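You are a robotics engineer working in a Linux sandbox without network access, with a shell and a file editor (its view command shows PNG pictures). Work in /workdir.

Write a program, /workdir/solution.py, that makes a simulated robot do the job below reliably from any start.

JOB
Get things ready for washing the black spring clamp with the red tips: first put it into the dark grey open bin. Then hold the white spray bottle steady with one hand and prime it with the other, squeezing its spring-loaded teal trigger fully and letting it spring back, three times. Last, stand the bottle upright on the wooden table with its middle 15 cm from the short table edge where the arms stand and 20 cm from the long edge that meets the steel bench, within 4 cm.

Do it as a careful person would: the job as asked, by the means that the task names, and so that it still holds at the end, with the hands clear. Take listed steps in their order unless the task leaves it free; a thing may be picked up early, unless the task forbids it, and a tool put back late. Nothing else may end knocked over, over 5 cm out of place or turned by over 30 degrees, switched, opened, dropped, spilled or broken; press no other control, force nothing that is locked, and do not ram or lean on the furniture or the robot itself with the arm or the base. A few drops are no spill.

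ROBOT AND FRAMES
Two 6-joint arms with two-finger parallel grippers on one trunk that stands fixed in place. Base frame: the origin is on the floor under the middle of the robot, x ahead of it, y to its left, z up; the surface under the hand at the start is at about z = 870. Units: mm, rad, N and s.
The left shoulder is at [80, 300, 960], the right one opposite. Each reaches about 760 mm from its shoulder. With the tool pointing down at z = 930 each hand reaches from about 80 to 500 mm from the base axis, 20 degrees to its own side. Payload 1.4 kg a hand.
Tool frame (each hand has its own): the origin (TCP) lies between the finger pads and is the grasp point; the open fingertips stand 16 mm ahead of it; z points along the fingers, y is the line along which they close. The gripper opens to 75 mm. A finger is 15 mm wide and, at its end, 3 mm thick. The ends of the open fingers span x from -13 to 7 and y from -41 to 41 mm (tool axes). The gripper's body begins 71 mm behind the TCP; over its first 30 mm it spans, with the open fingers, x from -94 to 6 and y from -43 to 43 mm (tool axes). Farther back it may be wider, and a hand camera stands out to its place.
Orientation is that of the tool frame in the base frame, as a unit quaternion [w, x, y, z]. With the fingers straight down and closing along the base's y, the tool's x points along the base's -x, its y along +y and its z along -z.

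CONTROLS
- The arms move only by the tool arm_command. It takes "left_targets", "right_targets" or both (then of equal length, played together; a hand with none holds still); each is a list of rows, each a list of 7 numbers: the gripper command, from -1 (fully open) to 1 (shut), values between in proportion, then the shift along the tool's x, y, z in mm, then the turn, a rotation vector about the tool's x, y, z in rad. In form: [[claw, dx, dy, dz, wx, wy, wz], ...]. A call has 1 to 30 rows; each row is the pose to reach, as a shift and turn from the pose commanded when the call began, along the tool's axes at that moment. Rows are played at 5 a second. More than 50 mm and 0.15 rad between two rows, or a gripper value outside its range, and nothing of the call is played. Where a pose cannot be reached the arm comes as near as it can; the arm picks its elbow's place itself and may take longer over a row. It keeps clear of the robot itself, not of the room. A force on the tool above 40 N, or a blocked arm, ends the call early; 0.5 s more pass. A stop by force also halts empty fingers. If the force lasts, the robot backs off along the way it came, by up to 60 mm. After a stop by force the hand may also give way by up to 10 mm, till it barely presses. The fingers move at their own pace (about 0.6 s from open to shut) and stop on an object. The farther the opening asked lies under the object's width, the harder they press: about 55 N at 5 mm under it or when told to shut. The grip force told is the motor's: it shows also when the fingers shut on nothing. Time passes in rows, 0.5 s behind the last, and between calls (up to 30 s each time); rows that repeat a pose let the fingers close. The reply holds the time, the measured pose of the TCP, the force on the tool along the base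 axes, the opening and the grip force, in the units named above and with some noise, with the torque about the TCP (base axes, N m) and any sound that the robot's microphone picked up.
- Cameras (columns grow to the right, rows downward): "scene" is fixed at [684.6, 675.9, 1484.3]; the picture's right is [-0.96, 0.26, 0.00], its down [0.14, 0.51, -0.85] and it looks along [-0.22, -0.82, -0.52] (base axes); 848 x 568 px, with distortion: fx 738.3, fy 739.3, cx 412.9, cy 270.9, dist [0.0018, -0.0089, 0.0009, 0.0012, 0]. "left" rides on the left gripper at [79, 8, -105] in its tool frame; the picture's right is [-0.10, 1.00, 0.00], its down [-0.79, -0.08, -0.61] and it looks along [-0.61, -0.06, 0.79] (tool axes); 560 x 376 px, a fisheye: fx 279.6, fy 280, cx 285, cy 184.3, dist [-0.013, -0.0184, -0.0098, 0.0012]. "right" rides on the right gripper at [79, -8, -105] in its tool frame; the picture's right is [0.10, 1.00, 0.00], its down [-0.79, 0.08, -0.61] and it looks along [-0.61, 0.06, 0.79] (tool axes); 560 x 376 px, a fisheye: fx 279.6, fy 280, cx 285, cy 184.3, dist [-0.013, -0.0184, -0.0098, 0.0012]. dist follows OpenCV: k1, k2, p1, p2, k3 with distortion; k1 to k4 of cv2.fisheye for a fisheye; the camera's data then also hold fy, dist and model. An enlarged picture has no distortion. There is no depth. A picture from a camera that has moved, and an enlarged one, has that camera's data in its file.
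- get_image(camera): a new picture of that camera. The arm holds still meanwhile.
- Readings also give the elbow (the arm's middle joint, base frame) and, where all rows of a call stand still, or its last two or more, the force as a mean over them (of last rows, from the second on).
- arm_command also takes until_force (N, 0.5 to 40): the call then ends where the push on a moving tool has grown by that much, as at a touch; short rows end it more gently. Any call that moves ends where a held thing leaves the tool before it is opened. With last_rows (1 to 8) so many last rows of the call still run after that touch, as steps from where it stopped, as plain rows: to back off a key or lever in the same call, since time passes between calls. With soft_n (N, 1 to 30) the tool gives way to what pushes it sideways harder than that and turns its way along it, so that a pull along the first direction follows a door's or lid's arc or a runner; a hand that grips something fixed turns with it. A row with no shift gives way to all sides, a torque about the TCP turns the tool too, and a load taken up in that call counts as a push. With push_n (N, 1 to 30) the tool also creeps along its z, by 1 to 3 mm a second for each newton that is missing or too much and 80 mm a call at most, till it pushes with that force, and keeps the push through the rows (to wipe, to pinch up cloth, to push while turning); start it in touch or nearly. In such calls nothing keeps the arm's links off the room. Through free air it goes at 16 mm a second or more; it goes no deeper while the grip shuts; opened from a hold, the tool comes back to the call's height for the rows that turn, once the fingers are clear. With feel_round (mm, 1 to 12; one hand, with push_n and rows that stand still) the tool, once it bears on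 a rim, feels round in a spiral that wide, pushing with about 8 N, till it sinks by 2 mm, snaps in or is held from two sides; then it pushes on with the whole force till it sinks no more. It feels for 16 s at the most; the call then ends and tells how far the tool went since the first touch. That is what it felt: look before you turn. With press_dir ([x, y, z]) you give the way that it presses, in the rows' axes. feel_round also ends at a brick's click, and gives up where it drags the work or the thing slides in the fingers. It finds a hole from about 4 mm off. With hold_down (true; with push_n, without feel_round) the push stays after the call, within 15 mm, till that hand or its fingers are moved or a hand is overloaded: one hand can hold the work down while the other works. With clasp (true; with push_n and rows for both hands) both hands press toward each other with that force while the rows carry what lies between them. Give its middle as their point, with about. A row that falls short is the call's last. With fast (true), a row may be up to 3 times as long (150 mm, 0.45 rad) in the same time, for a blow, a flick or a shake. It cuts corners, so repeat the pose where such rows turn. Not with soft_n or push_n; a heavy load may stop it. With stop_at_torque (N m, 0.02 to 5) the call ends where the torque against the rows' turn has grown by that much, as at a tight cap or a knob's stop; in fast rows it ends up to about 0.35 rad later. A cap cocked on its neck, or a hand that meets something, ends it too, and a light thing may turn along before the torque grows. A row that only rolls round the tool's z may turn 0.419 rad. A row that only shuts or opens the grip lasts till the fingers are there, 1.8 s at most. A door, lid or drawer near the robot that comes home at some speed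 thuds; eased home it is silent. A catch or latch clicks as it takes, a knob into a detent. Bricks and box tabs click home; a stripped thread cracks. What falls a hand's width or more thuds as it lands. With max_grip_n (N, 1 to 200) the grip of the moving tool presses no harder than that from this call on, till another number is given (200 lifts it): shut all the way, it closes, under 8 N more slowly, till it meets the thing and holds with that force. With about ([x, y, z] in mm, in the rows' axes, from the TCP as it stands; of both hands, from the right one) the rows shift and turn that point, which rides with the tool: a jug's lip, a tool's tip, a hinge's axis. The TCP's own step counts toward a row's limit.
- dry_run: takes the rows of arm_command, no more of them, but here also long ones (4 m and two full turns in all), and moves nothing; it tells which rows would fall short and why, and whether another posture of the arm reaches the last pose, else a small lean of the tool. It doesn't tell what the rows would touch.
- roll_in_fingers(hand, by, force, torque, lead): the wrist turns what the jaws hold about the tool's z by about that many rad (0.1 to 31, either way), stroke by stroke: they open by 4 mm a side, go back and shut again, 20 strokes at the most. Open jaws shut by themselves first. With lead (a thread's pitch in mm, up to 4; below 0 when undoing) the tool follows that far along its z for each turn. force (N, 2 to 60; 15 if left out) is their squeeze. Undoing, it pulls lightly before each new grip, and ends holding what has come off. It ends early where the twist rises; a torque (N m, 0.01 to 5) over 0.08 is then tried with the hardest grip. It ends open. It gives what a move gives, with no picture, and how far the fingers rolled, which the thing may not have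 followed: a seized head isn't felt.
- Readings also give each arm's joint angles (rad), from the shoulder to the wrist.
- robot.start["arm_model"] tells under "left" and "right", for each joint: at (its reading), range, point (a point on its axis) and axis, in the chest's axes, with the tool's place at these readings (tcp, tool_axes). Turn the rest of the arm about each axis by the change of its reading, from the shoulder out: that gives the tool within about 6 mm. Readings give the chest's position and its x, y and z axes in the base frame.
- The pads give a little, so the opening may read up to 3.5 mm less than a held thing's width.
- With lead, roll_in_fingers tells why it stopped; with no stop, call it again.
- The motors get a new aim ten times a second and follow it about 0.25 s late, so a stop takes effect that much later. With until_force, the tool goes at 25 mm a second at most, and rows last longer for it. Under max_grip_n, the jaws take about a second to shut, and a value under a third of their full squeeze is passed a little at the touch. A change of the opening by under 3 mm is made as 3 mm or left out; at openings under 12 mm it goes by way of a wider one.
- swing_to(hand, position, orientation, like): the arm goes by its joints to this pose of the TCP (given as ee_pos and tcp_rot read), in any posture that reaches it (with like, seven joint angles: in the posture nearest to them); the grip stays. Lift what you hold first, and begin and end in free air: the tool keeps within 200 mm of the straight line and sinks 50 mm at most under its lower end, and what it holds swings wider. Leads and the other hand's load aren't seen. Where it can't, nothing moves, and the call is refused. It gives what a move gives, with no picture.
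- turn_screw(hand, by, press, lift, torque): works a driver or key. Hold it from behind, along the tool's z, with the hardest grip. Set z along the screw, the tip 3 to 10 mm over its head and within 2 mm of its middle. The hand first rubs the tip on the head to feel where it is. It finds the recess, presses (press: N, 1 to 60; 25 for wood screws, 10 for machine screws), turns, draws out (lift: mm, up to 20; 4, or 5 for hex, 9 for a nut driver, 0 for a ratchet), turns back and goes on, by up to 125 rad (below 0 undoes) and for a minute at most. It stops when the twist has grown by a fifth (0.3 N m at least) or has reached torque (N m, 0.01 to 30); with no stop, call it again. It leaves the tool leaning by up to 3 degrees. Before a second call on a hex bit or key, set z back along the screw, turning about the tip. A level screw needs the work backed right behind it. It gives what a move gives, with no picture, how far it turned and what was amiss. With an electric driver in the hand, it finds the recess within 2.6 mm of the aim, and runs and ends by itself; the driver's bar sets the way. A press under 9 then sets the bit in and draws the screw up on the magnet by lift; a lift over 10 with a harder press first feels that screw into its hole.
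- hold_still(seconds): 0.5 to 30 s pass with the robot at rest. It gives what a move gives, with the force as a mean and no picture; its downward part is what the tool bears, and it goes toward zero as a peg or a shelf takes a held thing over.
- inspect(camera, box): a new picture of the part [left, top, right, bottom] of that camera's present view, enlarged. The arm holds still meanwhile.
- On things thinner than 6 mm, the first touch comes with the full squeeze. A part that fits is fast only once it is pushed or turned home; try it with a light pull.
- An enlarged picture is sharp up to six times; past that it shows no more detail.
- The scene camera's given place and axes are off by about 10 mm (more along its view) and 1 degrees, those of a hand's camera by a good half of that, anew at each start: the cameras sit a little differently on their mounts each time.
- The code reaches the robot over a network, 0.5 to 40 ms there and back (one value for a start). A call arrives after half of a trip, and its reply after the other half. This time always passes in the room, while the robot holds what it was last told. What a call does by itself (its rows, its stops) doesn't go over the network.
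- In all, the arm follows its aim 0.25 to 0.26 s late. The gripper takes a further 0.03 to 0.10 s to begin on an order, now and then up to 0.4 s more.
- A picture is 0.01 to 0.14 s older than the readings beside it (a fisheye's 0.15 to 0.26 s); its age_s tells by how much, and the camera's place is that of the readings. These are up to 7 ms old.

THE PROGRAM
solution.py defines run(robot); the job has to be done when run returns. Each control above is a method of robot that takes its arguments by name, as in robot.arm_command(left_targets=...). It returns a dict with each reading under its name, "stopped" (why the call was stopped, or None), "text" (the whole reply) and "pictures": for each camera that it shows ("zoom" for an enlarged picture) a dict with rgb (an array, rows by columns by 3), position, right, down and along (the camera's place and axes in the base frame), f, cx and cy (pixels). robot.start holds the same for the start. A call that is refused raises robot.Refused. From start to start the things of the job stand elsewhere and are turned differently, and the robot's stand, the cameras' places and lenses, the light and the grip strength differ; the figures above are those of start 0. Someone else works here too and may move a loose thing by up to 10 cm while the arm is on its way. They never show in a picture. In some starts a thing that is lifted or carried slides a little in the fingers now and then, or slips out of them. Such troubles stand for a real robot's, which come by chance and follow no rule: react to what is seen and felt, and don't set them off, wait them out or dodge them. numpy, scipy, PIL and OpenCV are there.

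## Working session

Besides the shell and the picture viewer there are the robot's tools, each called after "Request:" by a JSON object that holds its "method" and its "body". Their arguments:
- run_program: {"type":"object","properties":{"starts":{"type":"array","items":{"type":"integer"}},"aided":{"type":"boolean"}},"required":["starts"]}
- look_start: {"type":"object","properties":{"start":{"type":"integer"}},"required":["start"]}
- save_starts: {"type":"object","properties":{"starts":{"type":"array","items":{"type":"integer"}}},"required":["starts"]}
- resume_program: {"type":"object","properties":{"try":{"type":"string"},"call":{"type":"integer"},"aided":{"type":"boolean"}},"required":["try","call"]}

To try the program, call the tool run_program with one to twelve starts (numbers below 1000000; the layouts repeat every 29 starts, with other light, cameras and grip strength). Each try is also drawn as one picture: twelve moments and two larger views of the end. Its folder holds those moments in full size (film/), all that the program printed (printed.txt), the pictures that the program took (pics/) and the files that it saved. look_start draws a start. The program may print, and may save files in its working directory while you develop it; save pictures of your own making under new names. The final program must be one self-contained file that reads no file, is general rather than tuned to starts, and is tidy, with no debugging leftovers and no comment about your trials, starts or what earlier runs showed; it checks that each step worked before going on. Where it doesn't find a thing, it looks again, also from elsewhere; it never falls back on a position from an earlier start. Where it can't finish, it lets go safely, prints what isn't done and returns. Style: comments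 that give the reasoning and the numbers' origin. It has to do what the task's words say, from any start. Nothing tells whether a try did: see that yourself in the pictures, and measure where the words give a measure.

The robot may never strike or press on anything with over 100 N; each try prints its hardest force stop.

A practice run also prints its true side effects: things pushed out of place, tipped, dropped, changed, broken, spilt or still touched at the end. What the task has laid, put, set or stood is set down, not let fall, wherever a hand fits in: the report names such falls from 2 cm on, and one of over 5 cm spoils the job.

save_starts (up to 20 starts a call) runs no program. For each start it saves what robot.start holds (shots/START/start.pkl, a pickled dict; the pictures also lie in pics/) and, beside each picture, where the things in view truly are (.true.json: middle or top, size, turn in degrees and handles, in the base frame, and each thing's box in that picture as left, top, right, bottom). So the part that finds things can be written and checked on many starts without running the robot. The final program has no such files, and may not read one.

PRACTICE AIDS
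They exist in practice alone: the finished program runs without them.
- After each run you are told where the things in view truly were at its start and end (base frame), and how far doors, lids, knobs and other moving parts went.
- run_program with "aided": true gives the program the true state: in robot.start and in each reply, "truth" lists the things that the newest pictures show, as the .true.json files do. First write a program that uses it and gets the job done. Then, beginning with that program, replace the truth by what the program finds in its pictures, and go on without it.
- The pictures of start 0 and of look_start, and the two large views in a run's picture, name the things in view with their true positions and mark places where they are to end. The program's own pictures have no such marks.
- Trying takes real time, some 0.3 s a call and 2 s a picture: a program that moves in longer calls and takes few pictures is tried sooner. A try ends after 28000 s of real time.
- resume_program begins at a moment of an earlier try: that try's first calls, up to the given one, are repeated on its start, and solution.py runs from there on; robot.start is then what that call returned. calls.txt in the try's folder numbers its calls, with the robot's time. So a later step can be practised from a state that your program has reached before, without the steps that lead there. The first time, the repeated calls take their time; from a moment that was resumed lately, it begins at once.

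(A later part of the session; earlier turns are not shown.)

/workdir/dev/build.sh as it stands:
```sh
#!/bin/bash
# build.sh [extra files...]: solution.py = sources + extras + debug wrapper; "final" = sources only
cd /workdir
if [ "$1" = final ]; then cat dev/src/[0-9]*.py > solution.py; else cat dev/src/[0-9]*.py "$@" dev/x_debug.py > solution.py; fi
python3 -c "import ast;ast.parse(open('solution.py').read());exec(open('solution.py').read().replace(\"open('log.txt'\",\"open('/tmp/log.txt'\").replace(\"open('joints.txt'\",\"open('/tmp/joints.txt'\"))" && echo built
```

```bash
cd /workdir; cat dev/src/55_plan*
```

```text
# ---------------------------------------------------------------- planning
# Costs are in millimetres of clearance. Poses are good to 2 or 3 mm after a close look, so less than
# 7 mm of clearance or of reach counts heavily, and a plan that costs over FEASIBLE is not used.
FEASIBLE = 45.0
# Where a hand is to go and how far open. choice holds the search's own values, for planning again;
# drawback is a further cost that does not make a plan unsafe.
Plan = namedtuple("Plan", "cost pose opening choice drawback", defaults=[0.0])


def tight(room, wanted=20.0):
    return 0.4 * short_of(room, wanted) + 3 * short_of(room, 7) + 10 * short_of(room, 3)


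# Where the clamp can be pinched as it lies: place along it, its width there, and a cost that grows with
# the distance from its weight, which is at the waist.
CLAMP_SITES = (-12, 54, 3), (1, 49, 0), (14, 45, 1), (26, 41, 3)
TIP_HEIGHT = 2.5  # of the lower fingertip over the table; the clamp is 16.5 high
HEAD_GRIP_HEIGHT = 254.0  # the middle of the bottle's head
STAND_OFF = 60.0  # the fingers are clear of the bottle from this far back


class Planner:
    """Chooses poses and ways that the arms can reach and that keep clear of everything known."""

    def __init__(self, world, hands):
        self.world, self.hands, self.hand_room = world, hands, HandRoom()

    def obstacles(self, without):
        """Points on all things and hands but the named ones."""
        world = self.world
        clouds = [apply(world[name], world.bodies[name].shape.cloud) for name in world.things() if name not in without]
        clouds += [apply(hand.T @ T, shape.cloud) for hand in self.hands if hand.side not in without for shape, T in hand.parts(0)]
        return np.vstack(clouds + [np.zeros((1, 3))])

    def room(self, T, width, points):
        """Batch: the hand's clearance from the points, and that of its body and camera from the table."""
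        return np.minimum(self.hand_room(T, width, points), apply(T, np.vstack(PALM + CAMERA))[..., 2].min(-1) - TABLE_Z)

    def load_room(self, shape, T, without=()):
        """Batch: clearance of a carried shape from the other things."""
        world, points = self.world, apply(T, shape.cloud[::len(shape.cloud) // 150])
        return np.min([np.full(len(T), FAR)] + [world.bodies[name].shape.distance(world[name], points, FAR).min(-1)
                                                for name in world.things() if name not in without], axis=0)

    def clearance(self, hand, q, points):
        """Batch: the least clearance of a hand, its load and its wrist with the arm at joints q."""
        T, wrist = hand.poses(q), hand.kin.links(q)[2]
        rooms = [self.room(T, hand.width, points), T[:, 2, 3] - TABLE_Z]
        if hand.load:
            shape, held = hand.load
            rooms += [self.load_room(shape, T @ held), apply(T @ held, np.vstack(shape.corners))[..., 2].min(-1) - TABLE_Z]
        # The wrist and the pitch joint's housing, as balls.
        for centre in (wrist[:, :3, 3], apply(wrist, -WRIST_LINK * UP)):
            rooms.append(np.linalg.norm(centre[:, None] - points[::5], axis=2).min(1) - 45)
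        return np.min(rooms, axis=0)

    def clear_of_all(self, hand, T, wanted):
        """T, raised till the hand has the wanted clearance."""
        q = hand.raised(hand.joints(T), np.arange(0, 300, 10))
        return hand.poses(q[np.argmax(np.minimum(self.clearance(hand, q, self.obstacles([hand.side])), wanted))])

    def route(self, hand, q):
        """A joint path to q through free air: straight if there is room, else over as high an arch as it takes."""
        points, best = self.obstacles([hand.side]), (np.inf, None)
        for up, down in ((0, 0), (0, 50), (50, 0), (60, 60), (120, 120), (200, 200), (300, 300)):
            vias = hand.q, hand.raised(hand.q, up), hand.raised(q, down), q
            path = np.vstack([np.linspace(a, b, 25) for a, b in zip(vias, vias[1:])])
            room = self.clearance(hand, path, points)
            # On the way, 25 mm covers the arm's lag and its unknown error. Near the ends it has what it has.
            along = np.r_[0, np.cumsum(np.linalg.norm(np.diff(hand.poses(path)[:, :3, 3], axis=0), axis=1))]
            wanted = np.minimum(25, np.minimum(room[0] + 0.15 * along, room[-1] + 0.15 * (along[-1] - along)) - 3)
            lack = np.max(wanted - room)
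            if np.all(path[:, 1] > hand.kin.low[1]) and lack < best[0] - 1:
                best = lack, path
            if best[0] <= 0:
                break
        if best[0] > 10 or room[-1] < 0:
            raise Failed(f"there is no free way for the {hand.side} hand")
        return best[1]

    def pinch_at(self, hand, site, way, earlier=None):
        """How to take the clamp by one of its sites, with the hand toward one end of it or the other."""
        clamp, points = self.world["clamp"], self.obstacles([hand.side, "clamp"])
        own = apply(clamp, CLAMP_WEDGE.cloud)
        along, width, price = CLAMP_SITES[site]
        opening = min(width + 28, FULL_OPENING)
        tips = box((4, -3), (-opening / 2 - 3, opening / 2 + 3), [14.5])

        def poses(skew, tilt, dip, aside):
            R = turn(2, yaw_of(clamp) + skew + way * np.pi / 2) @ turn(0, tilt) @ turn(1, np.pi / 2 + dip)
            # That point of the pads meets the clamp.
            place = apply(clamp, along * np.eye(3)[1]) + np.multiply.outer(aside, clamp[:3, 0]) - R @ [-2, 0, 7]
            place[..., 2] = TABLE_Z + TIP_HEIGHT - (R[..., 2, :] @ tips.T).min(-1)
            return pose(R, place)

        def cost(skew, tilt, dip, aside):
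            T = poses(skew, tilt, dip, aside)
            q, reach = hand.solve(T)
            # Skewed jaws turn the clamp as they close. Tilted ones leave one fingertip higher on its side.
            turned = short_of(CLAMP_TAPER, abs(skew))
            total = (price + tight(reach, 15) + 3 * abs(skew) + 15 * turned + 40 * turned ** 2 + 0.3 * abs(aside)
                     + 2 * short_of(3, (opening - 13) * abs(tilt)))
            ok = total < 2 * FEASIBLE
            total[~ok] += 100
            if ok.any():
                above = hand.poses(hand.raised(q[ok], 25))
                total[ok] += tight(np.minimum(self.room(T[ok], opening, points), self.room(above, opening, points)))
                total[ok] += 2 * short_of(self.hand_room(T[ok], opening, own), 7)
            return total

        choice, least = minimise(cost, ((-0.7, 0.7), (-0.4, 0.4), (0.5, 1.7), (-6, 6)), 1000, earlier)
        return Plan(least, poses(*choice), opening, (site, way, choice))

    def pinch(self, hand, earlier=None):
        """How to take the clamp so that it can also be laid low into the bin. An earlier plan is kept if it is
        still about as good."""
        if earlier:
            again = self.pinch_at(hand, *earlier.choice)
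            if again.cost < min(earlier.cost + 8, FEASIBLE):
                return again

        def with_release(plan):
            site, _, (skew, *_) = plan.choice
            along, width, _ = CLAMP_SITES[site]
            turned = turn(2, skew - np.clip(skew, -CLAMP_TAPER, CLAMP_TAPER))
            release = self.release_of(hand, inverse(plan.pose) @ self.world["clamp"] @ pose(turned, (0, along, 0)) @ shift(y=-along), width)
            return plan.cost + short_of(25, plan.cost) + release.cost + release.drawback

        plans = sorted((self.pinch_at(hand, site, way) for site in range(len(CLAMP_SITES)) for way in (-1, 1)),
                       key=lambda plan: plan.cost)
        return min((plan for plan in plans[:4] if plan.cost < FEASIBLE), key=with_release, default=plans[0])

    def release_of(self, hand, held, width, earlier=None):
        """How to lay a clamp that is so held into the bin. The arm is too short to point straight down into a
        far bin, so the hand leans over the rim and gets as low as that allows."""
        bin_, points = self.world["bin"], self.obstacles([hand.side, "clamp"])
        corners, middle = apply(held, np.vstack(CLAMP.corners)), apply(held, CLAMP.middle)
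        bearing = np.arctan2(*(bin_[:3, 3] - hand.kin.root)[1::-1])
        floor, opening = TABLE_Z + BIN_WALL, min(width + 12, FULL_OPENING)

        def poses(x, y, height, heading, dip, roll):
            R = aimed(bearing + heading, dip, roll)
            place = apply(bin_, np.stack([x, y, 0 * x], -1)) - R @ middle
            place[..., 2] = floor + height - (R[..., 2, :] @ corners.T).min(-1)
            return pose(R, place)

        def drawback(T, height):
            """The job wants falls under 2 cm and allows none over 5. The lowest point counts, and the middle."""
            fall = apply(T, middle)[..., 2] - floor - CLAMP.middle[2]
            return 0.2 * (fall + height) + 0.2 * short_of(17, fall) + 0.2 * short_of(17, height) + 0.6 * short_of(42, fall)

        def cost(x, y, height, *turns):
            T = poses(x, y, height, *turns)
            q, reach = hand.solve(T)
            stages = [T] + [hand.poses(hand.raised(q, up)) for up in (30, 60)]
            walls = np.full(len(T), FAR)
            for stage in stages:
                inside = apply(inverse(bin_) @ stage, corners)
                gaps = (np.array(BIN_HALF) - BIN_WALL - abs(inside[..., :2])).min(-1)
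                walls = np.minimum(walls, (gaps + short_of(BIN_HEIGHT, inside[..., 2])).min(-1))
            total = tight(reach, 10) + tight(walls, 12) + drawback(T, height)
            ok = total < 4 * FEASIBLE
            total[~ok] += 300
            if ok.any():
                total[ok] += tight(np.min([self.room(stage[ok], opening, points) for stage in stages], axis=0), 12)
            return total

        ranges = (-25, 25), (-25, 25), (2, 60), (-1.2, 1.2), (0.2, 1.7), (-1.0, 1.0)
        choice, least = minimise(cost, ranges, 5000, earlier)
        T = poses(*choice)
        return Plan(least - drawback(T, choice[2]), T, opening, choice, drawback(T, choice[2]))

    def release(self, hand, earlier=None):
        return self.release_of(hand, hand.load[1], hand.width, earlier and earlier.choice)

    def head_grip(self, hand, earlier=None):
        """How to take the bottle. The jaws take its head from the nozzle's side and from
        a little above. So it hangs upright by its own weight, and the trigger below stays free."""
        bottle, points = self.world["bottle"], self.obstacles([hand.side, "bottle"])
        own = apply(bottle, BOTTLE.cloud[BOTTLE.cloud[:, 2] > 100])

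        def poses(skew, dip, forward):
            place = np.stack([forward, 0 * forward, HEAD_GRIP_HEIGHT + 0 * forward], -1)
            return bottle @ pose(aimed(np.pi + skew, dip), place) @ shift(5, 0, -5)

        def cost(skew, dip, forward):
            T = poses(skew, dip, forward)
            return (tight(hand.solve(T)[1], 25) + tight(self.room(T, FULL_OPENING, points), 30)
                    + tight(self.hand_room(T, FULL_OPENING, own), 9)
                    + 20 * abs(skew) + 15 * abs(dip - 0.5) + 0.4 * forward)

        choice, least = minimise(cost, ((-0.5, 0.5), (-0.3, 1.2), (0, 25)), 500, earlier and earlier.choice)
        return Plan(least, poses(*choice), FULL_OPENING, choice)

    @staticmethod
    def squeeze_pose(dip):
        """Batch: the priming hand in the bottle's frame. It comes from the side and slightly from below, under
        the other hand, with its jaws round the back of the collar and the trigger's lower end."""
        return pose(aimed(np.pi / 2, dip), [(TRIGGER_FRONT - COLLAR_RADIUS) / 2, -6, 198])

    def squeeze(self, hand, earlier=None):
        """How to get at the trigger while the other hand holds the head."""
        bottle = self.world["bottle"]
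        points = np.vstack([self.obstacles([hand.side, "bottle"]), apply(bottle, BOTTLE.cloud[BOTTLE.cloud[:, 2] > 226])])

        def cost(dip):
            T = bottle @ self.squeeze_pose(dip)
            return tight(hand.solve(T)[1]) + tight(self.room(T, FULL_OPENING, points), 12) + 5 * abs(dip + 0.2)

        choice, least = minimise(cost, [(-0.45, 0)], 30, earlier and earlier.choice)
        return Plan(least, bottle @ self.squeeze_pose(*choice), FULL_OPENING, choice)

    def spot_cost(self, holder, spots, corner):
        """Batch: cost of carrying the held bottle straight to places on the table."""
        bottle = self.world["bottle"]
        way = np.min([self.load_room(BOTTLE, pose(spots[:, :3, :3], bottle[:3, 3] + share * (spots[:, :3, 3] - bottle[:3, 3])), ["bottle"])
                      for share in (0.25, 0.5, 0.75)], axis=0)
        foot = apply(inverse(corner) @ spots, BOTTLE.corners[0][:24])[..., :2].min((1, 2))
        return (tight(holder.solve(spots @ inverse(bottle) @ holder.T)[1], 25) + tight(self.load_room(BOTTLE, spots, ["bottle"]), 35)
                + tight(way, 25) + tight(foot - 15, 25))

    def priming_spot(self, holder, squeezer, corner, goal):
        """Where to stand the held bottle so that both hands reach it: the cost and its pose."""
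        bottle, points = self.world["bottle"], self.obstacles(["left", "right", "bottle"])

        def poses(x, y, yaw):
            return corner @ pose(turn(2, yaw), np.stack([x, y, 0 * x], -1))

        def cost(x, y, yaw):
            spots = poses(x, y, yaw)
            to_goal, from_here = (np.linalg.norm(spots[:, :3, 3] - place, axis=1) for place in (goal, bottle[:3, 3]))
            # Well off its last place, since standing it there is a later step, but no farther than need be.
            total = self.spot_cost(holder, spots, corner) + short_of(to_goal, 75) + 0.01 * (to_goal + from_here) + 2 * abs(yaw - np.pi)
            for back in (0, -STAND_OFF):
                T = spots @ self.squeeze_pose(-0.25) @ shift(z=back)
                total += tight(squeezer.solve(T)[1], 35) / 2 + tight(self.room(T, FULL_OPENING, points), 30) / 2
            return total

        choice, least = minimise(cost, ((50, 300), (50, 420), (np.pi - 0.6, np.pi + 1.2)), 600)
        return least, poses(*choice)

    def last_spot(self, holder, corner, goal):
        """The held bottle's pose at the goal, turned as suits the arm: the cost and that pose."""
        def cost(yaw):
            return self.spot_cost(holder, pose(turn(2, yaw), goal), corner) + 5 * abs(yaw - np.pi)

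        choice, least = minimise(cost, [(np.pi - 1.2, np.pi + 1.2)], 50)
        return least, pose(turn(2, *choice), goal)

    def viewpoint(self, hand, place):
        """A pose in free air from which the hand's camera looks down on a place as steeply as it can."""
        points, bearing = self.obstacles([hand.side]), np.arctan2(*(place - hand.kin.root)[1::-1])

        def poses(x, y, z, heading, dip, roll):
            return pose(aimed(bearing + heading, dip, roll), place + np.stack([x, y, z], -1) @ turn(2, bearing).T)

        def cost(*values):
            T = poses(*values)
            camera = T @ hand.mount
            x, y, z = apply(inverse(camera), place).T
            eye = camera[:, :3, 3] - place
            # The fingers hide the lower half of the picture, so the place is to show in the upper one.
            outside = short_of(0.55, abs(np.arctan2(x, z))) + short_of(0.1, abs(np.arctan2(y, z) + 0.25))
            return (tight(hand.solve(T)[1]) + 2 * tight(self.room(T, hand.width, points), 40) + 200 * outside
                    + 40 * np.linalg.norm(eye[:, :2], axis=1) / eye[:, 2] + 0.1 * abs(eye[:, 2] - 250) + 4 * abs(values[5]))

        return poses(*minimise(cost, ((-250, 120), (-120, 120), (130, 330), (-0.7, 0.7), (0.3, 1.6), (-1.6, 1.6)), 3000)[0])
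```

```bash
cd /workdir; cat dev/src/60_job*; cat dev/x_debug.py
```

```text
# ---------------------------------------------------------------- the job
GOAL = np.array([150.0, 200.0, 0.0])  # from the table's short edge and from its bench edge
GOAL_TOLERANCE = 20.0  # half of what is allowed; the rest is for the error in finding the edges
STROKES = 3
TRIES = 4
CLAMP_WEIGHT, BOTTLE_WEIGHT = 1.6, 10.0  # N, from how far they bend the arm
HOP_HEIGHT, HOP_LENGTH = 10.0, 200.0  # low, so that a slip does no harm; short, so that it is unhurried
SQUEEZED = 42.0, 53.0  # opening with the trigger home: 63 from collar to trigger, less 12 to 18 of stroke


def lookout(x, y, heading=0.0, dip=1.3):
    """A hand's pose 16 cm over the near end of the table, from where its camera overlooks it."""
    return pose(aimed(heading, dip), [x, y, TABLE_Z + 160])


class Job:
    """The left hand takes the clamp and works the trigger; the right one holds and carries the bottle."""

    def __init__(self, robot):
        self.hands = self.left, self.right = Hand(robot, "left"), Hand(robot, "right")
        self.sight = Sight(robot, self.hands)
        self.world = self.sight.world
        self.plan = Planner(self.world, self.hands)
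        self.corner = None
        self.picked_at = None
        self.at_bottle = []  # the hands whose fingers are round it
        self.drift = np.zeros(2)
        self.strokes = 0

    # ---- getting about

    def travel(self, hand, T):
        hand.follow(self.plan.route(hand, hand.joints(T)), 22.0 if hand.load else 32.0)

    def park(self, hand):
        self.travel(hand, self.plan.clear_of_all(hand, lookout(410, hand.kin.root[1]), 30))

    def close_in(self, hand, name, planner, stations):
        """Go toward a thing by stations, each a function of the planned pose. At each, look at the thing and
        plan anew; if it has been moved meanwhile, begin again with the first. Gives the last plan."""
        plan, stage, seen = planner(hand), 0, False
        for _ in range(len(stations) + 5):
            if plan.cost > FEASIBLE:
                raise Failed(f"the {hand.side} hand cannot get at the {name}")
            if stage == len(stations):
                if not seen:
                    raise Failed(f"the {hand.side} hand does not see the {name}")
                return plan
            self.travel(hand, stations[stage](plan.pose))
            if hand.load:
                self.check_clamp()
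            elif abs(hand.width - plan.opening) > 3:
                hand.grip(plan.opening)
            if name in self.sight.look(hand, name)[1]:
                seen = True
            else:
                self.see(None, name)
            earlier, plan = plan, planner(hand, plan)
            distance, angle = gap(earlier.pose, plan.pose)
            kept = distance < 25 and angle < 0.25 and abs(plan.opening - earlier.opening) < 3
            stage, seen = (stage + 1, seen) if kept else (0, False)
        raise Failed(f"the {name} does not keep still")

    def set_back(self, hand, back, wanted):
        """A station so far back from a pose, on the level, and then as low as leaves the wanted clearance."""
        def station(T):
            ahead = T[:2, 2] / np.linalg.norm(T[:2, 2])
            return self.plan.clear_of_all(hand, shift(*-back * ahead, 30) @ T, wanted)

        return station

    # ---- looking

    def see(self, hand, name):
        if name not in self.sight.look(hand, name)[1]:
            raise Failed(f"the {name} is not where it was")

    def look_from(self, hand, T, name=None):
        self.travel(hand, self.plan.clear_of_all(hand, T, 30))
        return self.sight.look(hand, name)

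    def find_corner(self):
        """Measure the table's corner, which the scene camera does not always see."""
        self.right.grip(0)  # shut jaws hide less
        for y, heading in ((-230, 0.1), (-150, 0.1), (-330, 0.0)):
            view, shown = self.look_from(self.right, lookout(410, y, heading))
            corner, clarity = table_corner(self.world, view)
            if shown and clarity > 0.45:
                self.corner = corner
                return self.park(self.right)
        raise Failed("the table's edges do not show")

    def seek(self, name):
        """Look for a thing from one place after another."""
        if name in self.sight.look(target=name)[1]:
            return
        for hand, T in ((self.left, lookout(470, 240, -0.15, 1.13)), (self.right, lookout(430, -200, 0.4, 1.13)),
                        (self.left, lookout(560, 380, -0.6, 1.2)), (self.left, lookout(480, 60, -0.3, 1.3))):
            shown = self.look_from(hand, shift(z=60) @ T, name)[1]
            self.park(hand)
            if name in shown:
                return
        raise Failed(f"the {name} is nowhere to be seen")

    def survey(self):
        self.sight.look()
        for hand in self.hands:
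            if hand.T[2, 3] < TABLE_Z + 60:
                hand.swing(hand.raised(hand.q, 80))
        self.find_corner()
        self.look_from(self.left, shift(z=30) @ lookout(500, 240, -0.15, 1.13))

    # ---- the clamp

    def bin_clamp(self):
        if "bin" not in self.world:
            self.seek("bin")
        if not self.left.load:
            if "clamp" not in self.world:
                if self.clamp_is_in_bin():
                    return
                self.seek("clamp")
            self.pick_clamp()
        self.lay_clamp()
        if not self.clamp_is_in_bin():
            raise Failed("the clamp does not show in the bin")

    def pick_clamp(self):
        hand = self.left
        plan = self.close_in(hand, "clamp", self.plan.pinch,
                             (lambda T: self.plan.clear_of_all(hand, shift(z=50) @ T @ shift(z=-60), 28), lambda T: hand.above(T, 35)))
        hand.glide(hand.above(plan.pose, 28))
        high = hand.lower(plan.pose)
        if high > 3:
            hand.swing(hand.raised(hand.q, -high), 8)
        if hand.T[2, 3] - plan.pose[2, 3] > 7:
            raise Failed("the fingers have come down on something")
        # A firm grip turns the clamp square to the jaws, so that waits till it is clear of its neighbours.
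        hand.grip(0, 15)
        if hand.width < 4:
            hand.grip(plan.opening)
            raise Failed("the jaws have missed the clamp")
        hand.load, hand.weight = (CLAMP, inverse(hand.T) @ self.world["clamp"]), CLAMP_WEIGHT
        self.picked_at = plan
        self.world.forget("clamp")
        hand.swing(hand.raised(hand.q, 70), 12)
        hand.grip(0, 40)

    def check_clamp(self):
        """See that the clamp is still in the jaws, and how it sits there now."""
        if self.left.width < 4:
            raise Failed("the clamp has slipped out")
        self.sight.look_at_load(self.left)

    def lay_clamp(self):
        hand = self.left
        self.check_clamp()
        plan = self.close_in(hand, "bin", self.plan.release, (self.set_back(hand, 110, 30), self.set_back(hand, 40, 20)))
        self.put_down(plan)

    def put_down(self, plan):
        hand = self.left
        self.travel(hand, hand.above(plan.pose, 85))
        hand.lower(plan.pose)
        hand.load, hand.weight = None, 0.0
        hand.grip(0, 1)  # so loose a grip lets the clamp swing down onto its heavy end
        hand.grip(plan.opening)
        hand.swing(hand.raised(hand.q, 110), 12)

    def clamp_is_in_bin(self):
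        """Whether the red tips show through the bin's opening, to the scene camera or to a hand above it."""
        if red_in_bin(self.world, self.sight.look()[0]):
            return True
        self.left.grip(0)
        self.travel(self.left, self.plan.viewpoint(self.left, self.world["bin"][:3, 3]))
        return red_in_bin(self.world, self.sight.look(self.left, "bin")[0])

    # ---- the bottle

    def reach_for_bottle(self, hand, planner, stand_offs):
        """Bring a hand's open jaws round the bottle, along their own axis."""
        plan = self.close_in(hand, "bottle", planner, [lambda T, back=back: T @ shift(z=-back) for back in stand_offs])
        self.at_bottle.append(hand)
        hand.glide(plan.pose, 10)
        return plan.pose

    def leave_bottle(self, hand):
        if hand in self.at_bottle:
            hand.grip(FULL_OPENING)
            hand.glide(hand.T @ shift(z=-STAND_OFF - 30))
            self.at_bottle.remove(hand)

    def take_bottle(self):
        hand = self.right
        if hand in self.at_bottle:
            return
        if "bottle" not in self.world:
            self.seek("bottle")
        hand.settle(self.reach_for_bottle(hand, self.plan.head_grip, (STAND_OFF + 30, 40)))
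        # Gently at first, so that the hand gives way rather than the bottle.
        hand.grip(0, 10)
        hand.grip(0, 200)
        self.check_bottle()

    def check_bottle(self):
        if abs(self.right.width - 2 * HEAD_HALF_WIDTH) > 6:
            raise Failed("the bottle's head is not in the jaws")

    def carry_bottle(self, cost, spot):
        """Stand the bottle on a spot and let go of it, so that it settles flat on its base."""
        hand, start = self.right, self.world["bottle"]
        if cost > FEASIBLE:
            raise Failed("there is no room for the bottle")
        hops = int(gap(start, spot)[0] / HOP_LENGTH) + 1
        for stop in blend(start, spot, np.arange(1, hops + 1) / hops):
            self.take_bottle()
            held = inverse(hand.T) @ self.world["bottle"]
            try:
                hand.hop(shift(*-self.drift) @ stop @ inverse(held), BOTTLE_WEIGHT, HOP_HEIGHT)
            finally:
                there = hand.T @ held
                self.world.put("bottle", Body(on_table(*there[:2, 3], yaw_of(there)), BOTTLE), STANDING)
            self.check_bottle()
            self.leave_bottle(hand)
            self.see(hand, "bottle")
            # It hangs a little aslant from the bent wrist and so lands off its spot, much alike each time.
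            self.drift = np.clip(self.drift + 0.8 * (self.world["bottle"] - stop)[:2, 3], -15, 15)

    def prime_bottle(self):
        """The bottle stands out of the left hand's reach, so the right one first brings it nearer."""
        self.park(self.left)
        self.take_bottle()
        self.carry_bottle(*self.plan.priming_spot(self.right, self.left, self.corner, apply(self.corner, GOAL)))
        self.take_bottle()
        hand = self.left
        T = self.reach_for_bottle(hand, self.plan.squeeze, (STAND_OFF, 30))
        while self.strokes < STROKES:
            hand.settle(T)
            self.check_bottle()
            # 45 N is well over what a pump takes. This one clicks near the end of its stroke.
            full = "click" in hand.grip(0, 45)["text"] or SQUEEZED[0] < hand.width < SQUEEZED[1]
            self.strokes += full
            hand.grip(FULL_OPENING)
            if not full:
                raise Failed("the trigger has not gone home")
        self.leave_bottle(hand)

    def stand_bottle(self):
        self.park(self.left)
        goal = apply(self.corner, GOAL)
        if np.linalg.norm(self.world["bottle"][:3, 3] - goal) > GOAL_TOLERANCE:
            self.take_bottle()
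            self.carry_bottle(*self.plan.last_spot(self.right, self.corner, goal))
        self.leave_bottle(self.right)
        self.park(self.right)
        self.seek("bottle")
        if np.linalg.norm(self.world["bottle"][:3, 3] - goal) > GOAL_TOLERANCE:
            raise Failed("the bottle stands off its place")

    # ---- when something goes wrong

    def recover(self):
        """Get both hands clear and look over the table again."""
        for hand in self.hands:
            self.leave_bottle(hand)
        hand = self.left
        if hand.width < 4:
            hand.load, hand.weight = None, 0.0
        if hand.T[2, 3] < TABLE_Z + 120:
            hand.swing(hand.raised(hand.q, TABLE_Z + 130 - hand.T[2, 3]), 12)
        self.sight.look()
        for hand in self.hands:
            self.park(hand)
        self.sight.look()

    def give_up(self):
        """A clamp still in hand goes back where it lay."""
        self.recover()
        if self.left.load:
            self.put_down(self.picked_at)
            self.park(self.left)


def succeeds(*actions):
    try:
        for action in actions:
            action()
    except Failed as trouble:
        print(f"Trouble: {trouble}.")
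        return False
    return True


def run(robot):
    job = Job(robot)
    steps = [(job.survey, "finding the table's edges"), (job.bin_clamp, "putting the clamp into the bin"),
             (job.prime_bottle, "priming the bottle"), (job.stand_bottle, "standing the bottle in its place")]
    for done, (step, _) in enumerate(steps):
        if not (succeeds(step) or any(succeeds(job.recover, step) for _ in range(TRIES - 1))):
            succeeds(job.give_up)
            print("Not done: " + "; ".join(words for _, words in steps[done:]) + ".")
            return
    print("Done: the clamp is in the bin, and the bottle is primed and stands in its place.")

# ---- dev-only logging
import pickle,traceback,time as _time
from PIL import Image as _Im
_log=open('log.txt','w');_n=[0];_last=[None]
def L(*a): _log.write(' '.join(map(str,a))+'\n');_log.flush()
def _f(T): return '[%.0f %.0f %.0f|%s]'%(*T[:3,3],' '.join('%.0f'%v for v in np.degrees(Rotation.from_matrix(T[:3,:3]).as_euler('ZYX'))))
def _d(A,B): return '%s %s'%((B[:3,3]-A[:3,3]).round(1),np.degrees(rotvec(B[:3,:3]@A[:3,:3].T)).round(1))
def _overlay(W,view,tag):
    sc=1.5 if view.rgb.shape[1]<700 else 1
    im=cv2.resize(view.picture['rgb'],None,fx=sc,fy=sc,interpolation=cv2.INTER_CUBIC).copy()
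    for n in W.things():
        X,N,C=W.contour(view,n)
        if not len(X): continue
        o,h,px=view.edges(X,N,C,4);uv=view.project(X)[0]
        for p,g in zip(uv,(h>0)&(abs(o)<np.maximum(1.5*px,2))): cv2.circle(im,tuple(((p+.5)*sc*8-4).astype(int)),7,(0,255,0) if g else (255,0,255),-1,cv2.LINE_AA,3)
    if sc>1: im=im[::-1,::-1].copy()
    _n[0]+=1;cv2.putText(im,'%d %s'%(_n[0],tag),(5,22),0,.8,(255,255,0),2);_Im.fromarray(im).save('ov%02d.jpg'%_n[0],quality=85);return _n[0]
def _wrap(cls,name,after=None,before=None):
    f=getattr(cls,name)
    def g(self,*a,**k):
        b=before(self,*a,**k) if before else None
        r=f(self,*a,**k)
        if after: after(self,r,b,*a,**k)
        return r
    setattr(cls,name,g)
_fit=World.fit
def _fit2(self,view,*a,**k): _last[0]=(self,view);return _fit(self,view,*a,**k)
World.fit=_fit2
def _look(s,r,b,hand=None,target=None):
    v,sh=r;W=s.world;n=_overlay(W,v,hand.side if hand else 'scene')
    L(' look',n,hand.side if hand else 'scene',target,' '.join('%s%s %.0f/%d'%(k[:2],'' if k in sh else '?',100*x[0],x[1]) for k in W.things() for x in [W.support(v,k)] if x[1]),('err '+_d(hand.read,hand.T)) if hand else '',_f(W[target]) if target in W else '')
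    for k in W.things():
        if k not in b or gap(b[k],W[k])[0]>8: L('   NEW',k,_f(W[k]))
_wrap(Sight,'look',_look,lambda s,*a,**k:{n:s.world[n] for n in s.world.things()})
_wrap(Sight,'look_at_load',lambda s,r,b,h:L(' load',_overlay(*_last[0],'load'),r if not isinstance(r,float) else round(r,2),_d(h.T@b,h.T@h.load[1]),'w',h.width,_f(h.T@h.load[1])),lambda s,h:h.load[1])
_wrap(Arm,'follow',lambda s,r,b,path,*a,**k:L('  ',s.side[0],'#%d'%_calls[0],'move %.0f'%gap(b,s.read)[0],_f(s.T),'miss',_d(s.kin.forward(np.array(path[-1])),s.read),'F',np.round(_reply[0][s.side+'_force']),'w',s.width),lambda s,*a,**k:s.read)
_wrap(Arm,'grip',lambda s,r,b,*a,**k:L('  ',s.side[0],'#%d'%_calls[0],'grip',np.round(a),'w',s.width,'gf',_reply[0][s.side+'_grip_force'],'shift',_d(b,s.read),'R',_reply[0]['right_ee_pos']),lambda s,*a,**k:s.read)
_wrap(Planner,'pinch',lambda s,r,b,*a:L(' pinch %.0f'%r[0],_f(r[1]),r[3][:2],np.degrees(r[3][2][:3]).round()))
_wrap(Planner,'release',lambda s,r,b,h,*a:L(' release %.0f fall %.0f'%(r[0],apply(r[1]@h.load[1],CLAMP.middle)[2]-TABLE_Z-11.5),_f(r[1]),r[3][:3].round(),np.degrees(r[3][3:]).round()))
_wrap(Planner,'head_grip',lambda s,r,b,*a:L(' head %.0f'%r[0],_f(r[1]),r[3].round(2)))
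_wrap(Planner,'squeeze',lambda s,r,b,*a:L(' squeeze %.0f'%r[0],_f(r[1]),r[3].round(2)))
_wrap(Planner,'priming_spot',lambda s,r,b,*a:L(' spot %.0f'%r[0],_f(r[1])))
_wrap(Planner,'last_spot',lambda s,r,b,*a:L(' last %.0f'%r[0],_f(r[1])))
_wrap(Hand,'hop',lambda s,r,b,T,*a:L('   r #%d hop %.0f'%(_calls[0],gap(b,s.T)[0]),_f(s.T),'miss',_d(T,s.T),'w',s.width),lambda s,*a:s.T)
_jl=open('joints.txt','w')
def _jlog(s,r,b,path,*a,**k):
    P=np.vstack([b,path]);d=P[-1]-P[int(len(P)*.8)];print_=_jl.write
    _jl.write(' '.join('%.3f'%v for v in np.r_[s.side=='left',s.weight,s.T[2,3],np.degrees(np.r_[P[-1]-P[0],d,s.q-P[-1],s.aim-s.q,P[-1]])])+'\n');_jl.flush()
_wrap(Arm,'follow',_jlog,lambda s,*a,**k:s.q)
_tc=table_corner
def table_corner(w,v):
    r=_tc(w,v);L(' corner',_f(r[0]),round(r[1],2));return r
_rb=red_in_bin
def red_in_bin(w,v):
    r=_rb(w,v);L(' red',r);return r
_print=print
def print(*a): L('>>>',*a);_print(*a)
for _m in [m for m in vars(Job) if m[0]!='_' and m not in('travel','see','clear_of_all','close_in','look_from','check_bottle','check_clamp','park','set_back','reach_for_bottle','leave_bottle','take_bottle') and callable(vars(Job)[m])]:
    _wrap(Job,_m,None,lambda s,*a,_m=_m,**k:L(_m.upper()))
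_calls=[0];_reply=[None]
class _Robot:
    def __init__(s,r): s._r=r
    def __getattr__(s,n):
        f=getattr(s._r,n)
        if not callable(f) or n=='Refused': return f
        def g(**k):
            r=f(**k);_calls[0]+=1
            if 'left_force' in r: _reply[0]=r
            if r.get('stopped'): L('   STOPPED',r['stopped'])
            for line in r.get('text','').splitlines():
                if 'sound' in line or 'heard' in line or 'short' in line: L('   TEXT',line[:200],{k:v for k,v in r.items() if 'click' in str(v) and k!='text'})
            for t in r.get('truth') or []:
                if t['name'] in('spring clamp','spray bottle'): L('     truth',t['name'],[v for k,v in t.items() if k in('centre','yaw','tilt')])
            return r
        return g
_run=run
def run(robot):
    try: _run(_Robot(robot))
    except Exception: L(traceback.format_exc()[-900:]);print('EXC',traceback.format_exc()[-200:])
    L('cpu %.0f'%_time.process_time())
```

```bash
cd /workdir; cat dev/t_sites.py; sed -n 1,40p dev/t_plan.py; dev/build.sh
```

```text
exec(open('/workdir/dev/t_plan.py').read().split("if __name__")[0])
for s in map(int,sys.argv[1:]):
    L,R,P,W,tr=setup(s);o=f'{s:2d} ';t=time.time()
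    p=P.pinch(L);site=p.choice[0]
    x,y=0,CLAMP_SITES[site][0];C=tr['clamp']@shift(x,y)@pose(turn(2,p.choice[2][0]-np.clip(p.choice[2][0],-.16,.16)),(0,0,0))@shift(-x,-y)
    rm=P.room(p.pose[None],p.opening,P.obstacles(["left","clamp"]))[0]
    W.forget('clamp');L.load=(CLAMP,inverse(p.pose)@C);L.width=CLAMP_SITES[site][1]
    r=P.release(L);f=apply(r.pose@L.load[1],CLAMP.middle)[2]-TABLE_Z-11.5
    o+=f's{site} {p.cost:.0f} {deg(p.choice[2][:3])} w{p.choice[1]} rm {rm:.0f} re {L.solve(p.pose)[1]:.0f} | rel {r.cost:.0f} fall {f:.0f} h {r.choice[2]:.0f} {deg(r.choice[3:])} rm {P.room(r.pose[None],r.opening,P.obstacles(["left"]))[0]:.0f} re {L.solve(r.pose)[1]:.0f} {time.time()-t:.0f}s'
    print(o,flush=True)
exec(open('/workdir/dev/lib.py').read())
class Fake:
    def __init__(s,st): s.start=st
def setq(h,q): h.q=np.array(q);h.read=h.kin.forward(q)
def setup(s,cache={}):
    if not cache:
        r=Fake(start(0));cache['h']=Hand(r,'left'),Hand(r,'right');cache['P']=Planner(None,cache['h'])
    L,R=cache['h'];P=cache['P'];W=P.world=World();tr=truth(s)
    for n in THINGS: W.put(n,Body(tr[n],THINGS[n][0]),STANDING)
    for h,y in((L,300),(R,-300)): h.load=None;h.width=75;setq(h,h.solve(pose(aimed(0,1.3),[410,y,1030]))[0])
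    return L,R,P,W,tr
deg=lambda a:np.degrees(a).round().astype(int)
if __name__=='__main__':
  for s in map(int,sys.argv[2:]):
    L,R,P,W,tr=setup(s);o=f'{s:2d} '
    if 'c' in sys.argv[1]:
        t=time.time();c,T,op,ch=P.pinch(L);o+=f'pinch {c:.0f} site{ch[0]} {deg(ch[2])} reach {L.solve(T)[1]:.0f} room {P.room(T[None],op,P.obstacles(L,["clamp"]))[0]:.0f} {time.time()-t:.1f}s | '
        G=inverse(T)@W['clamp'];W.forget('clamp');L.load=(CLAMP,G)
        t=time.time();c,T,f,ch=P.release(L,op-14);o+=f'rel {c:.0f} fall {f:.0f} h {ch[2]:.0f} {deg(ch[3:])} reach {L.solve(T)[1]:.0f} room {P.room(T[None],op-14,P.obstacles(L))[0]:.0f} {time.time()-t:.1f}s | ';L.load=None
    if 'b' in sys.argv[1]:
        W.forget('clamp');t=time.time();c,T,ch=P.head_grip(R);o+=f'grip {c:.0f} {deg(ch[:2])} {ch[2]:.0f} reach {R.solve(T)[1]:.0f} {time.time()-t:.1f}s | '
        setq(R,R.solve(T)[0]);R.width=22;R.load=(BOTTLE,inverse(pose(aimed(np.pi,ch[1]),[ch[2],0,254])@shift(5,0,-5)));W.forget('bottle');goal=apply(tr['table'],np.array([150,200,0.]))
        t=time.time();c,S,dip=P.priming_spot(R,L,tr['table'],goal);o+=f'spot {c:.0f} {(S-tr["table"])[:2,3].round()} {deg(wrap(yaw_of(S)-np.pi))} dip {deg(dip)} {time.time()-t:.1f}s last {deg(wrap(yaw_of(P.last_spot(R,tr["table"],goal))-np.pi))}'
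    print(o,flush=True)
built
```

Request:
{"method": "run_program", "body": {"starts": [25,6,10], "aided": true}}

```text
start 25: the program ran to its end; ended at 283 s after 117 calls; force stops 0; side effects: none; picture: runs/023_start25/film.png
truly, at the start (base frame, mm): spring clamp middle [691.0, 274.0, 879.0], turned 80.0 degrees; parts bin middle [723.0, 48.0, 910.0], turned 52.0 degrees; spray bottle middle [668.0, -120.0, 1005.0], turned 0.0 degrees; spray bottle trigger middle [631.0, -120.0, 1095.0], turned to -0.0 degrees (shut 0.0, open 20.0); work table middle [2000.0, 140.0, 435.0], turned 0.0 degrees; hold-down block middle [560.0, 279.0, 900.0], turned 10.0 degrees; routing jig middle [570.0, 555.0, 895.0], turned -2.0 degrees; hold-down block middle [750.0, 364.0, 900.0], turned 170.0 degrees; parts tub middle [795.0, 254.0, 895.0], turned 3.0 degrees; wood screw middle [812.0, -235.0, 873.0], turned 30.0 degrees; hex nut middle [820.0, -270.0, 874.0], turned 20.0 degrees; hex nut middle [817.0, -200.0, 874.0], turned 0.0 degrees
truly, at the end (base frame, mm): spring clamp middle [720.0, 45.0, 883.0], turned 41.0 degrees; parts bin middle [724.0, 46.0, 910.0], turned 53.0 degrees; spray bottle middle [593.0, -196.0, 1005.0], turned 2.0 degrees; spray bottle trigger middle [556.0, -198.0, 1095.0], turned to -0.0 degrees (shut 0.0, open 20.0); work table middle [2000.0, 140.0, 435.0], turned 0.0 degrees; hold-down block middle [560.0, 279.0, 900.0], turned 10.0 degrees; routing jig middle [570.0, 555.0, 895.0], turned -2.0 degrees; hold-down block middle [750.0, 364.0, 900.0], turned 170.0 degrees; parts tub middle [799.0, 253.0, 895.0], turned 1.0 degrees; hex key middle [819.0, -336.0, 872.0], turned 0.0 degrees; wood screw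 middle [812.0, -235.0, 873.0], turned 30.0 degrees; hex nut middle [820.0, -270.0, 874.0], turned 20.0 degrees
truly, parts that move: spray bottle trigger turns from 0 (shut) to 20 (open) degrees: -0 at the start, -0 to 20 on the way, -0 at the end
Trouble: the trigger has not gone home.
Done: the clamp is in the bin, and the bottle is primed and stands in its place.

start 6: the program ran to its end; ended at 118 s after 49 calls; force stops 0; side effects: none; picture: runs/023_start6/film.png
truly, at the start (base frame, mm): spring clamp middle [749.0, 220.0, 879.0], turned 80.0 degrees; parts bin middle [705.0, 44.0, 910.0], turned 99.0 degrees; spray bottle middle [668.0, -120.0, 1005.0], turned 0.0 degrees; spray bottle trigger middle [631.0, -120.0, 1095.0], turned to -0.0 degrees (shut 0.0, open 20.0); work table middle [2000.0, 140.0, 435.0], turned 0.0 degrees; hold-down block middle [618.0, 225.0, 900.0], turned 10.0 degrees; routing jig middle [570.0, 555.0, 895.0], turned -2.0 degrees; hold-down block middle [808.0, 310.0, 900.0], turned 170.0 degrees; wood screw middle [812.0, -235.0, 873.0], turned 30.0 degrees; hex nut middle [820.0, -270.0, 874.0], turned 20.0 degrees; hex nut middle [817.0, -200.0, 874.0], turned 0.0 degrees
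truly, at the end (base frame, mm): spring clamp middle [736.0, 243.0, 879.0], turned 79.0 degrees; parts bin middle [705.0, 44.0, 910.0], turned 99.0 degrees; spray bottle middle [668.0, -120.0, 1005.0], turned 0.0 degrees; spray bottle trigger middle [631.0, -120.0, 1095.0], turned to -0.0 degrees (shut 0.0, open 20.0); work table middle [2000.0, 140.0, 435.0], turned 0.0 degrees; hold-down block middle [618.0, 225.0, 900.0], turned 10.0 degrees; routing jig middle [570.0, 555.0, 895.0], turned -2.0 degrees; hold-down block middle [808.0, 310.0, 900.0], turned 170.0 degrees; wood screw middle [812.0, -235.0, 873.0], turned 30.0 degrees; hex nut middle [820.0, -270.0, 874.0], turned 20.0 degrees; hex nut middle [817.0, -200.0, 874.0], turned 0.0 degrees
truly, parts that move: spray bottle trigger turns from 0 (shut) to 20 (open) degrees: -0 at the start, -0 to -0 on the way, -0 at the end
Trouble: stopped in row 12 (left hand): the held thing left the tool; the commanded pose is now the measured one.
Trouble: the clamp has slipped out.
Trouble: stopped in row 9 (left hand): the held thing left the tool; the commanded pose is now the measured one.
Trouble: the clamp has slipped out.
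Not done: putting the clamp into the bin; priming the bottle; standing the bottle in its place.

start 10: the program ran to its end; ended at 251 s after 98 calls; force stops 0; side effects: none; picture: runs/023_start10/film.png
truly, at the start (base frame, mm): spring clamp middle [684.0, 140.0, 879.0], turned 7.0 degrees; parts bin middle [525.0, 12.0, 910.0], turned 92.0 degrees; spray bottle middle [668.0, -70.0, 1005.0], turned 0.0 degrees; spray bottle trigger middle [631.0, -70.0, 1095.0], turned to -0.0 degrees (shut 0.0, open 20.0); work table middle [2000.0, 190.0, 435.0], turned 0.0 degrees; hold-down block middle [569.0, 236.0, 900.0], turned 10.0 degrees; hold-down block middle [750.0, 316.0, 900.0], turned 170.0 degrees; routing jig middle [570.0, 605.0, 895.0], turned -2.0 degrees; parts tub middle [795.0, 206.0, 895.0], turned 3.0 degrees; hex key middle [819.0, -286.0, 872.0], turned 0.0 degrees; wood screw middle [825.0, -310.0, 873.0], turned 4.0 degrees; hex nut middle [820.0, -220.0, 874.0], turned 20.0 degrees; wood screw middle [812.0, -185.0, 873.0], turned 30.0 degrees; hex nut middle [817.0, -150.0, 874.0], turned 0.0 degrees
truly, at the end (base frame, mm): spring clamp middle [531.0, 8.0, 883.0], turned 9.0 degrees; parts bin middle [525.0, 12.0, 910.0], turned 93.0 degrees; spray bottle middle [604.0, -158.0, 1005.0], turned 2.0 degrees; spray bottle trigger middle [567.0, -159.0, 1095.0], turned to -0.0 degrees (shut 0.0, open 20.0); work table middle [2000.0, 190.0, 435.0], turned 0.0 degrees; hold-down block middle [569.0, 236.0, 900.0], turned 10.0 degrees; hold-down block middle [750.0, 316.0, 900.0], turned 170.0 degrees; routing jig middle [570.0, 605.0, 895.0], turned -2.0 degrees; parts tub middle [795.0, 206.0, 895.0],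 turned 3.0 degrees; hex key middle [819.0, -286.0, 872.0], turned 0.0 degrees; wood screw middle [825.0, -310.0, 873.0], turned 4.0 degrees
truly, parts that move: spray bottle trigger turns from 0 (shut) to 20 (open) degrees: -0 at the start, -0 to 20 on the way, -0 at the end
Trouble: stopped in row 4 (left hand): the held thing left the tool; the commanded pose is now the measured one.
Done: the clamp is in the bin, and the bottle is primed and stands in its place.
```

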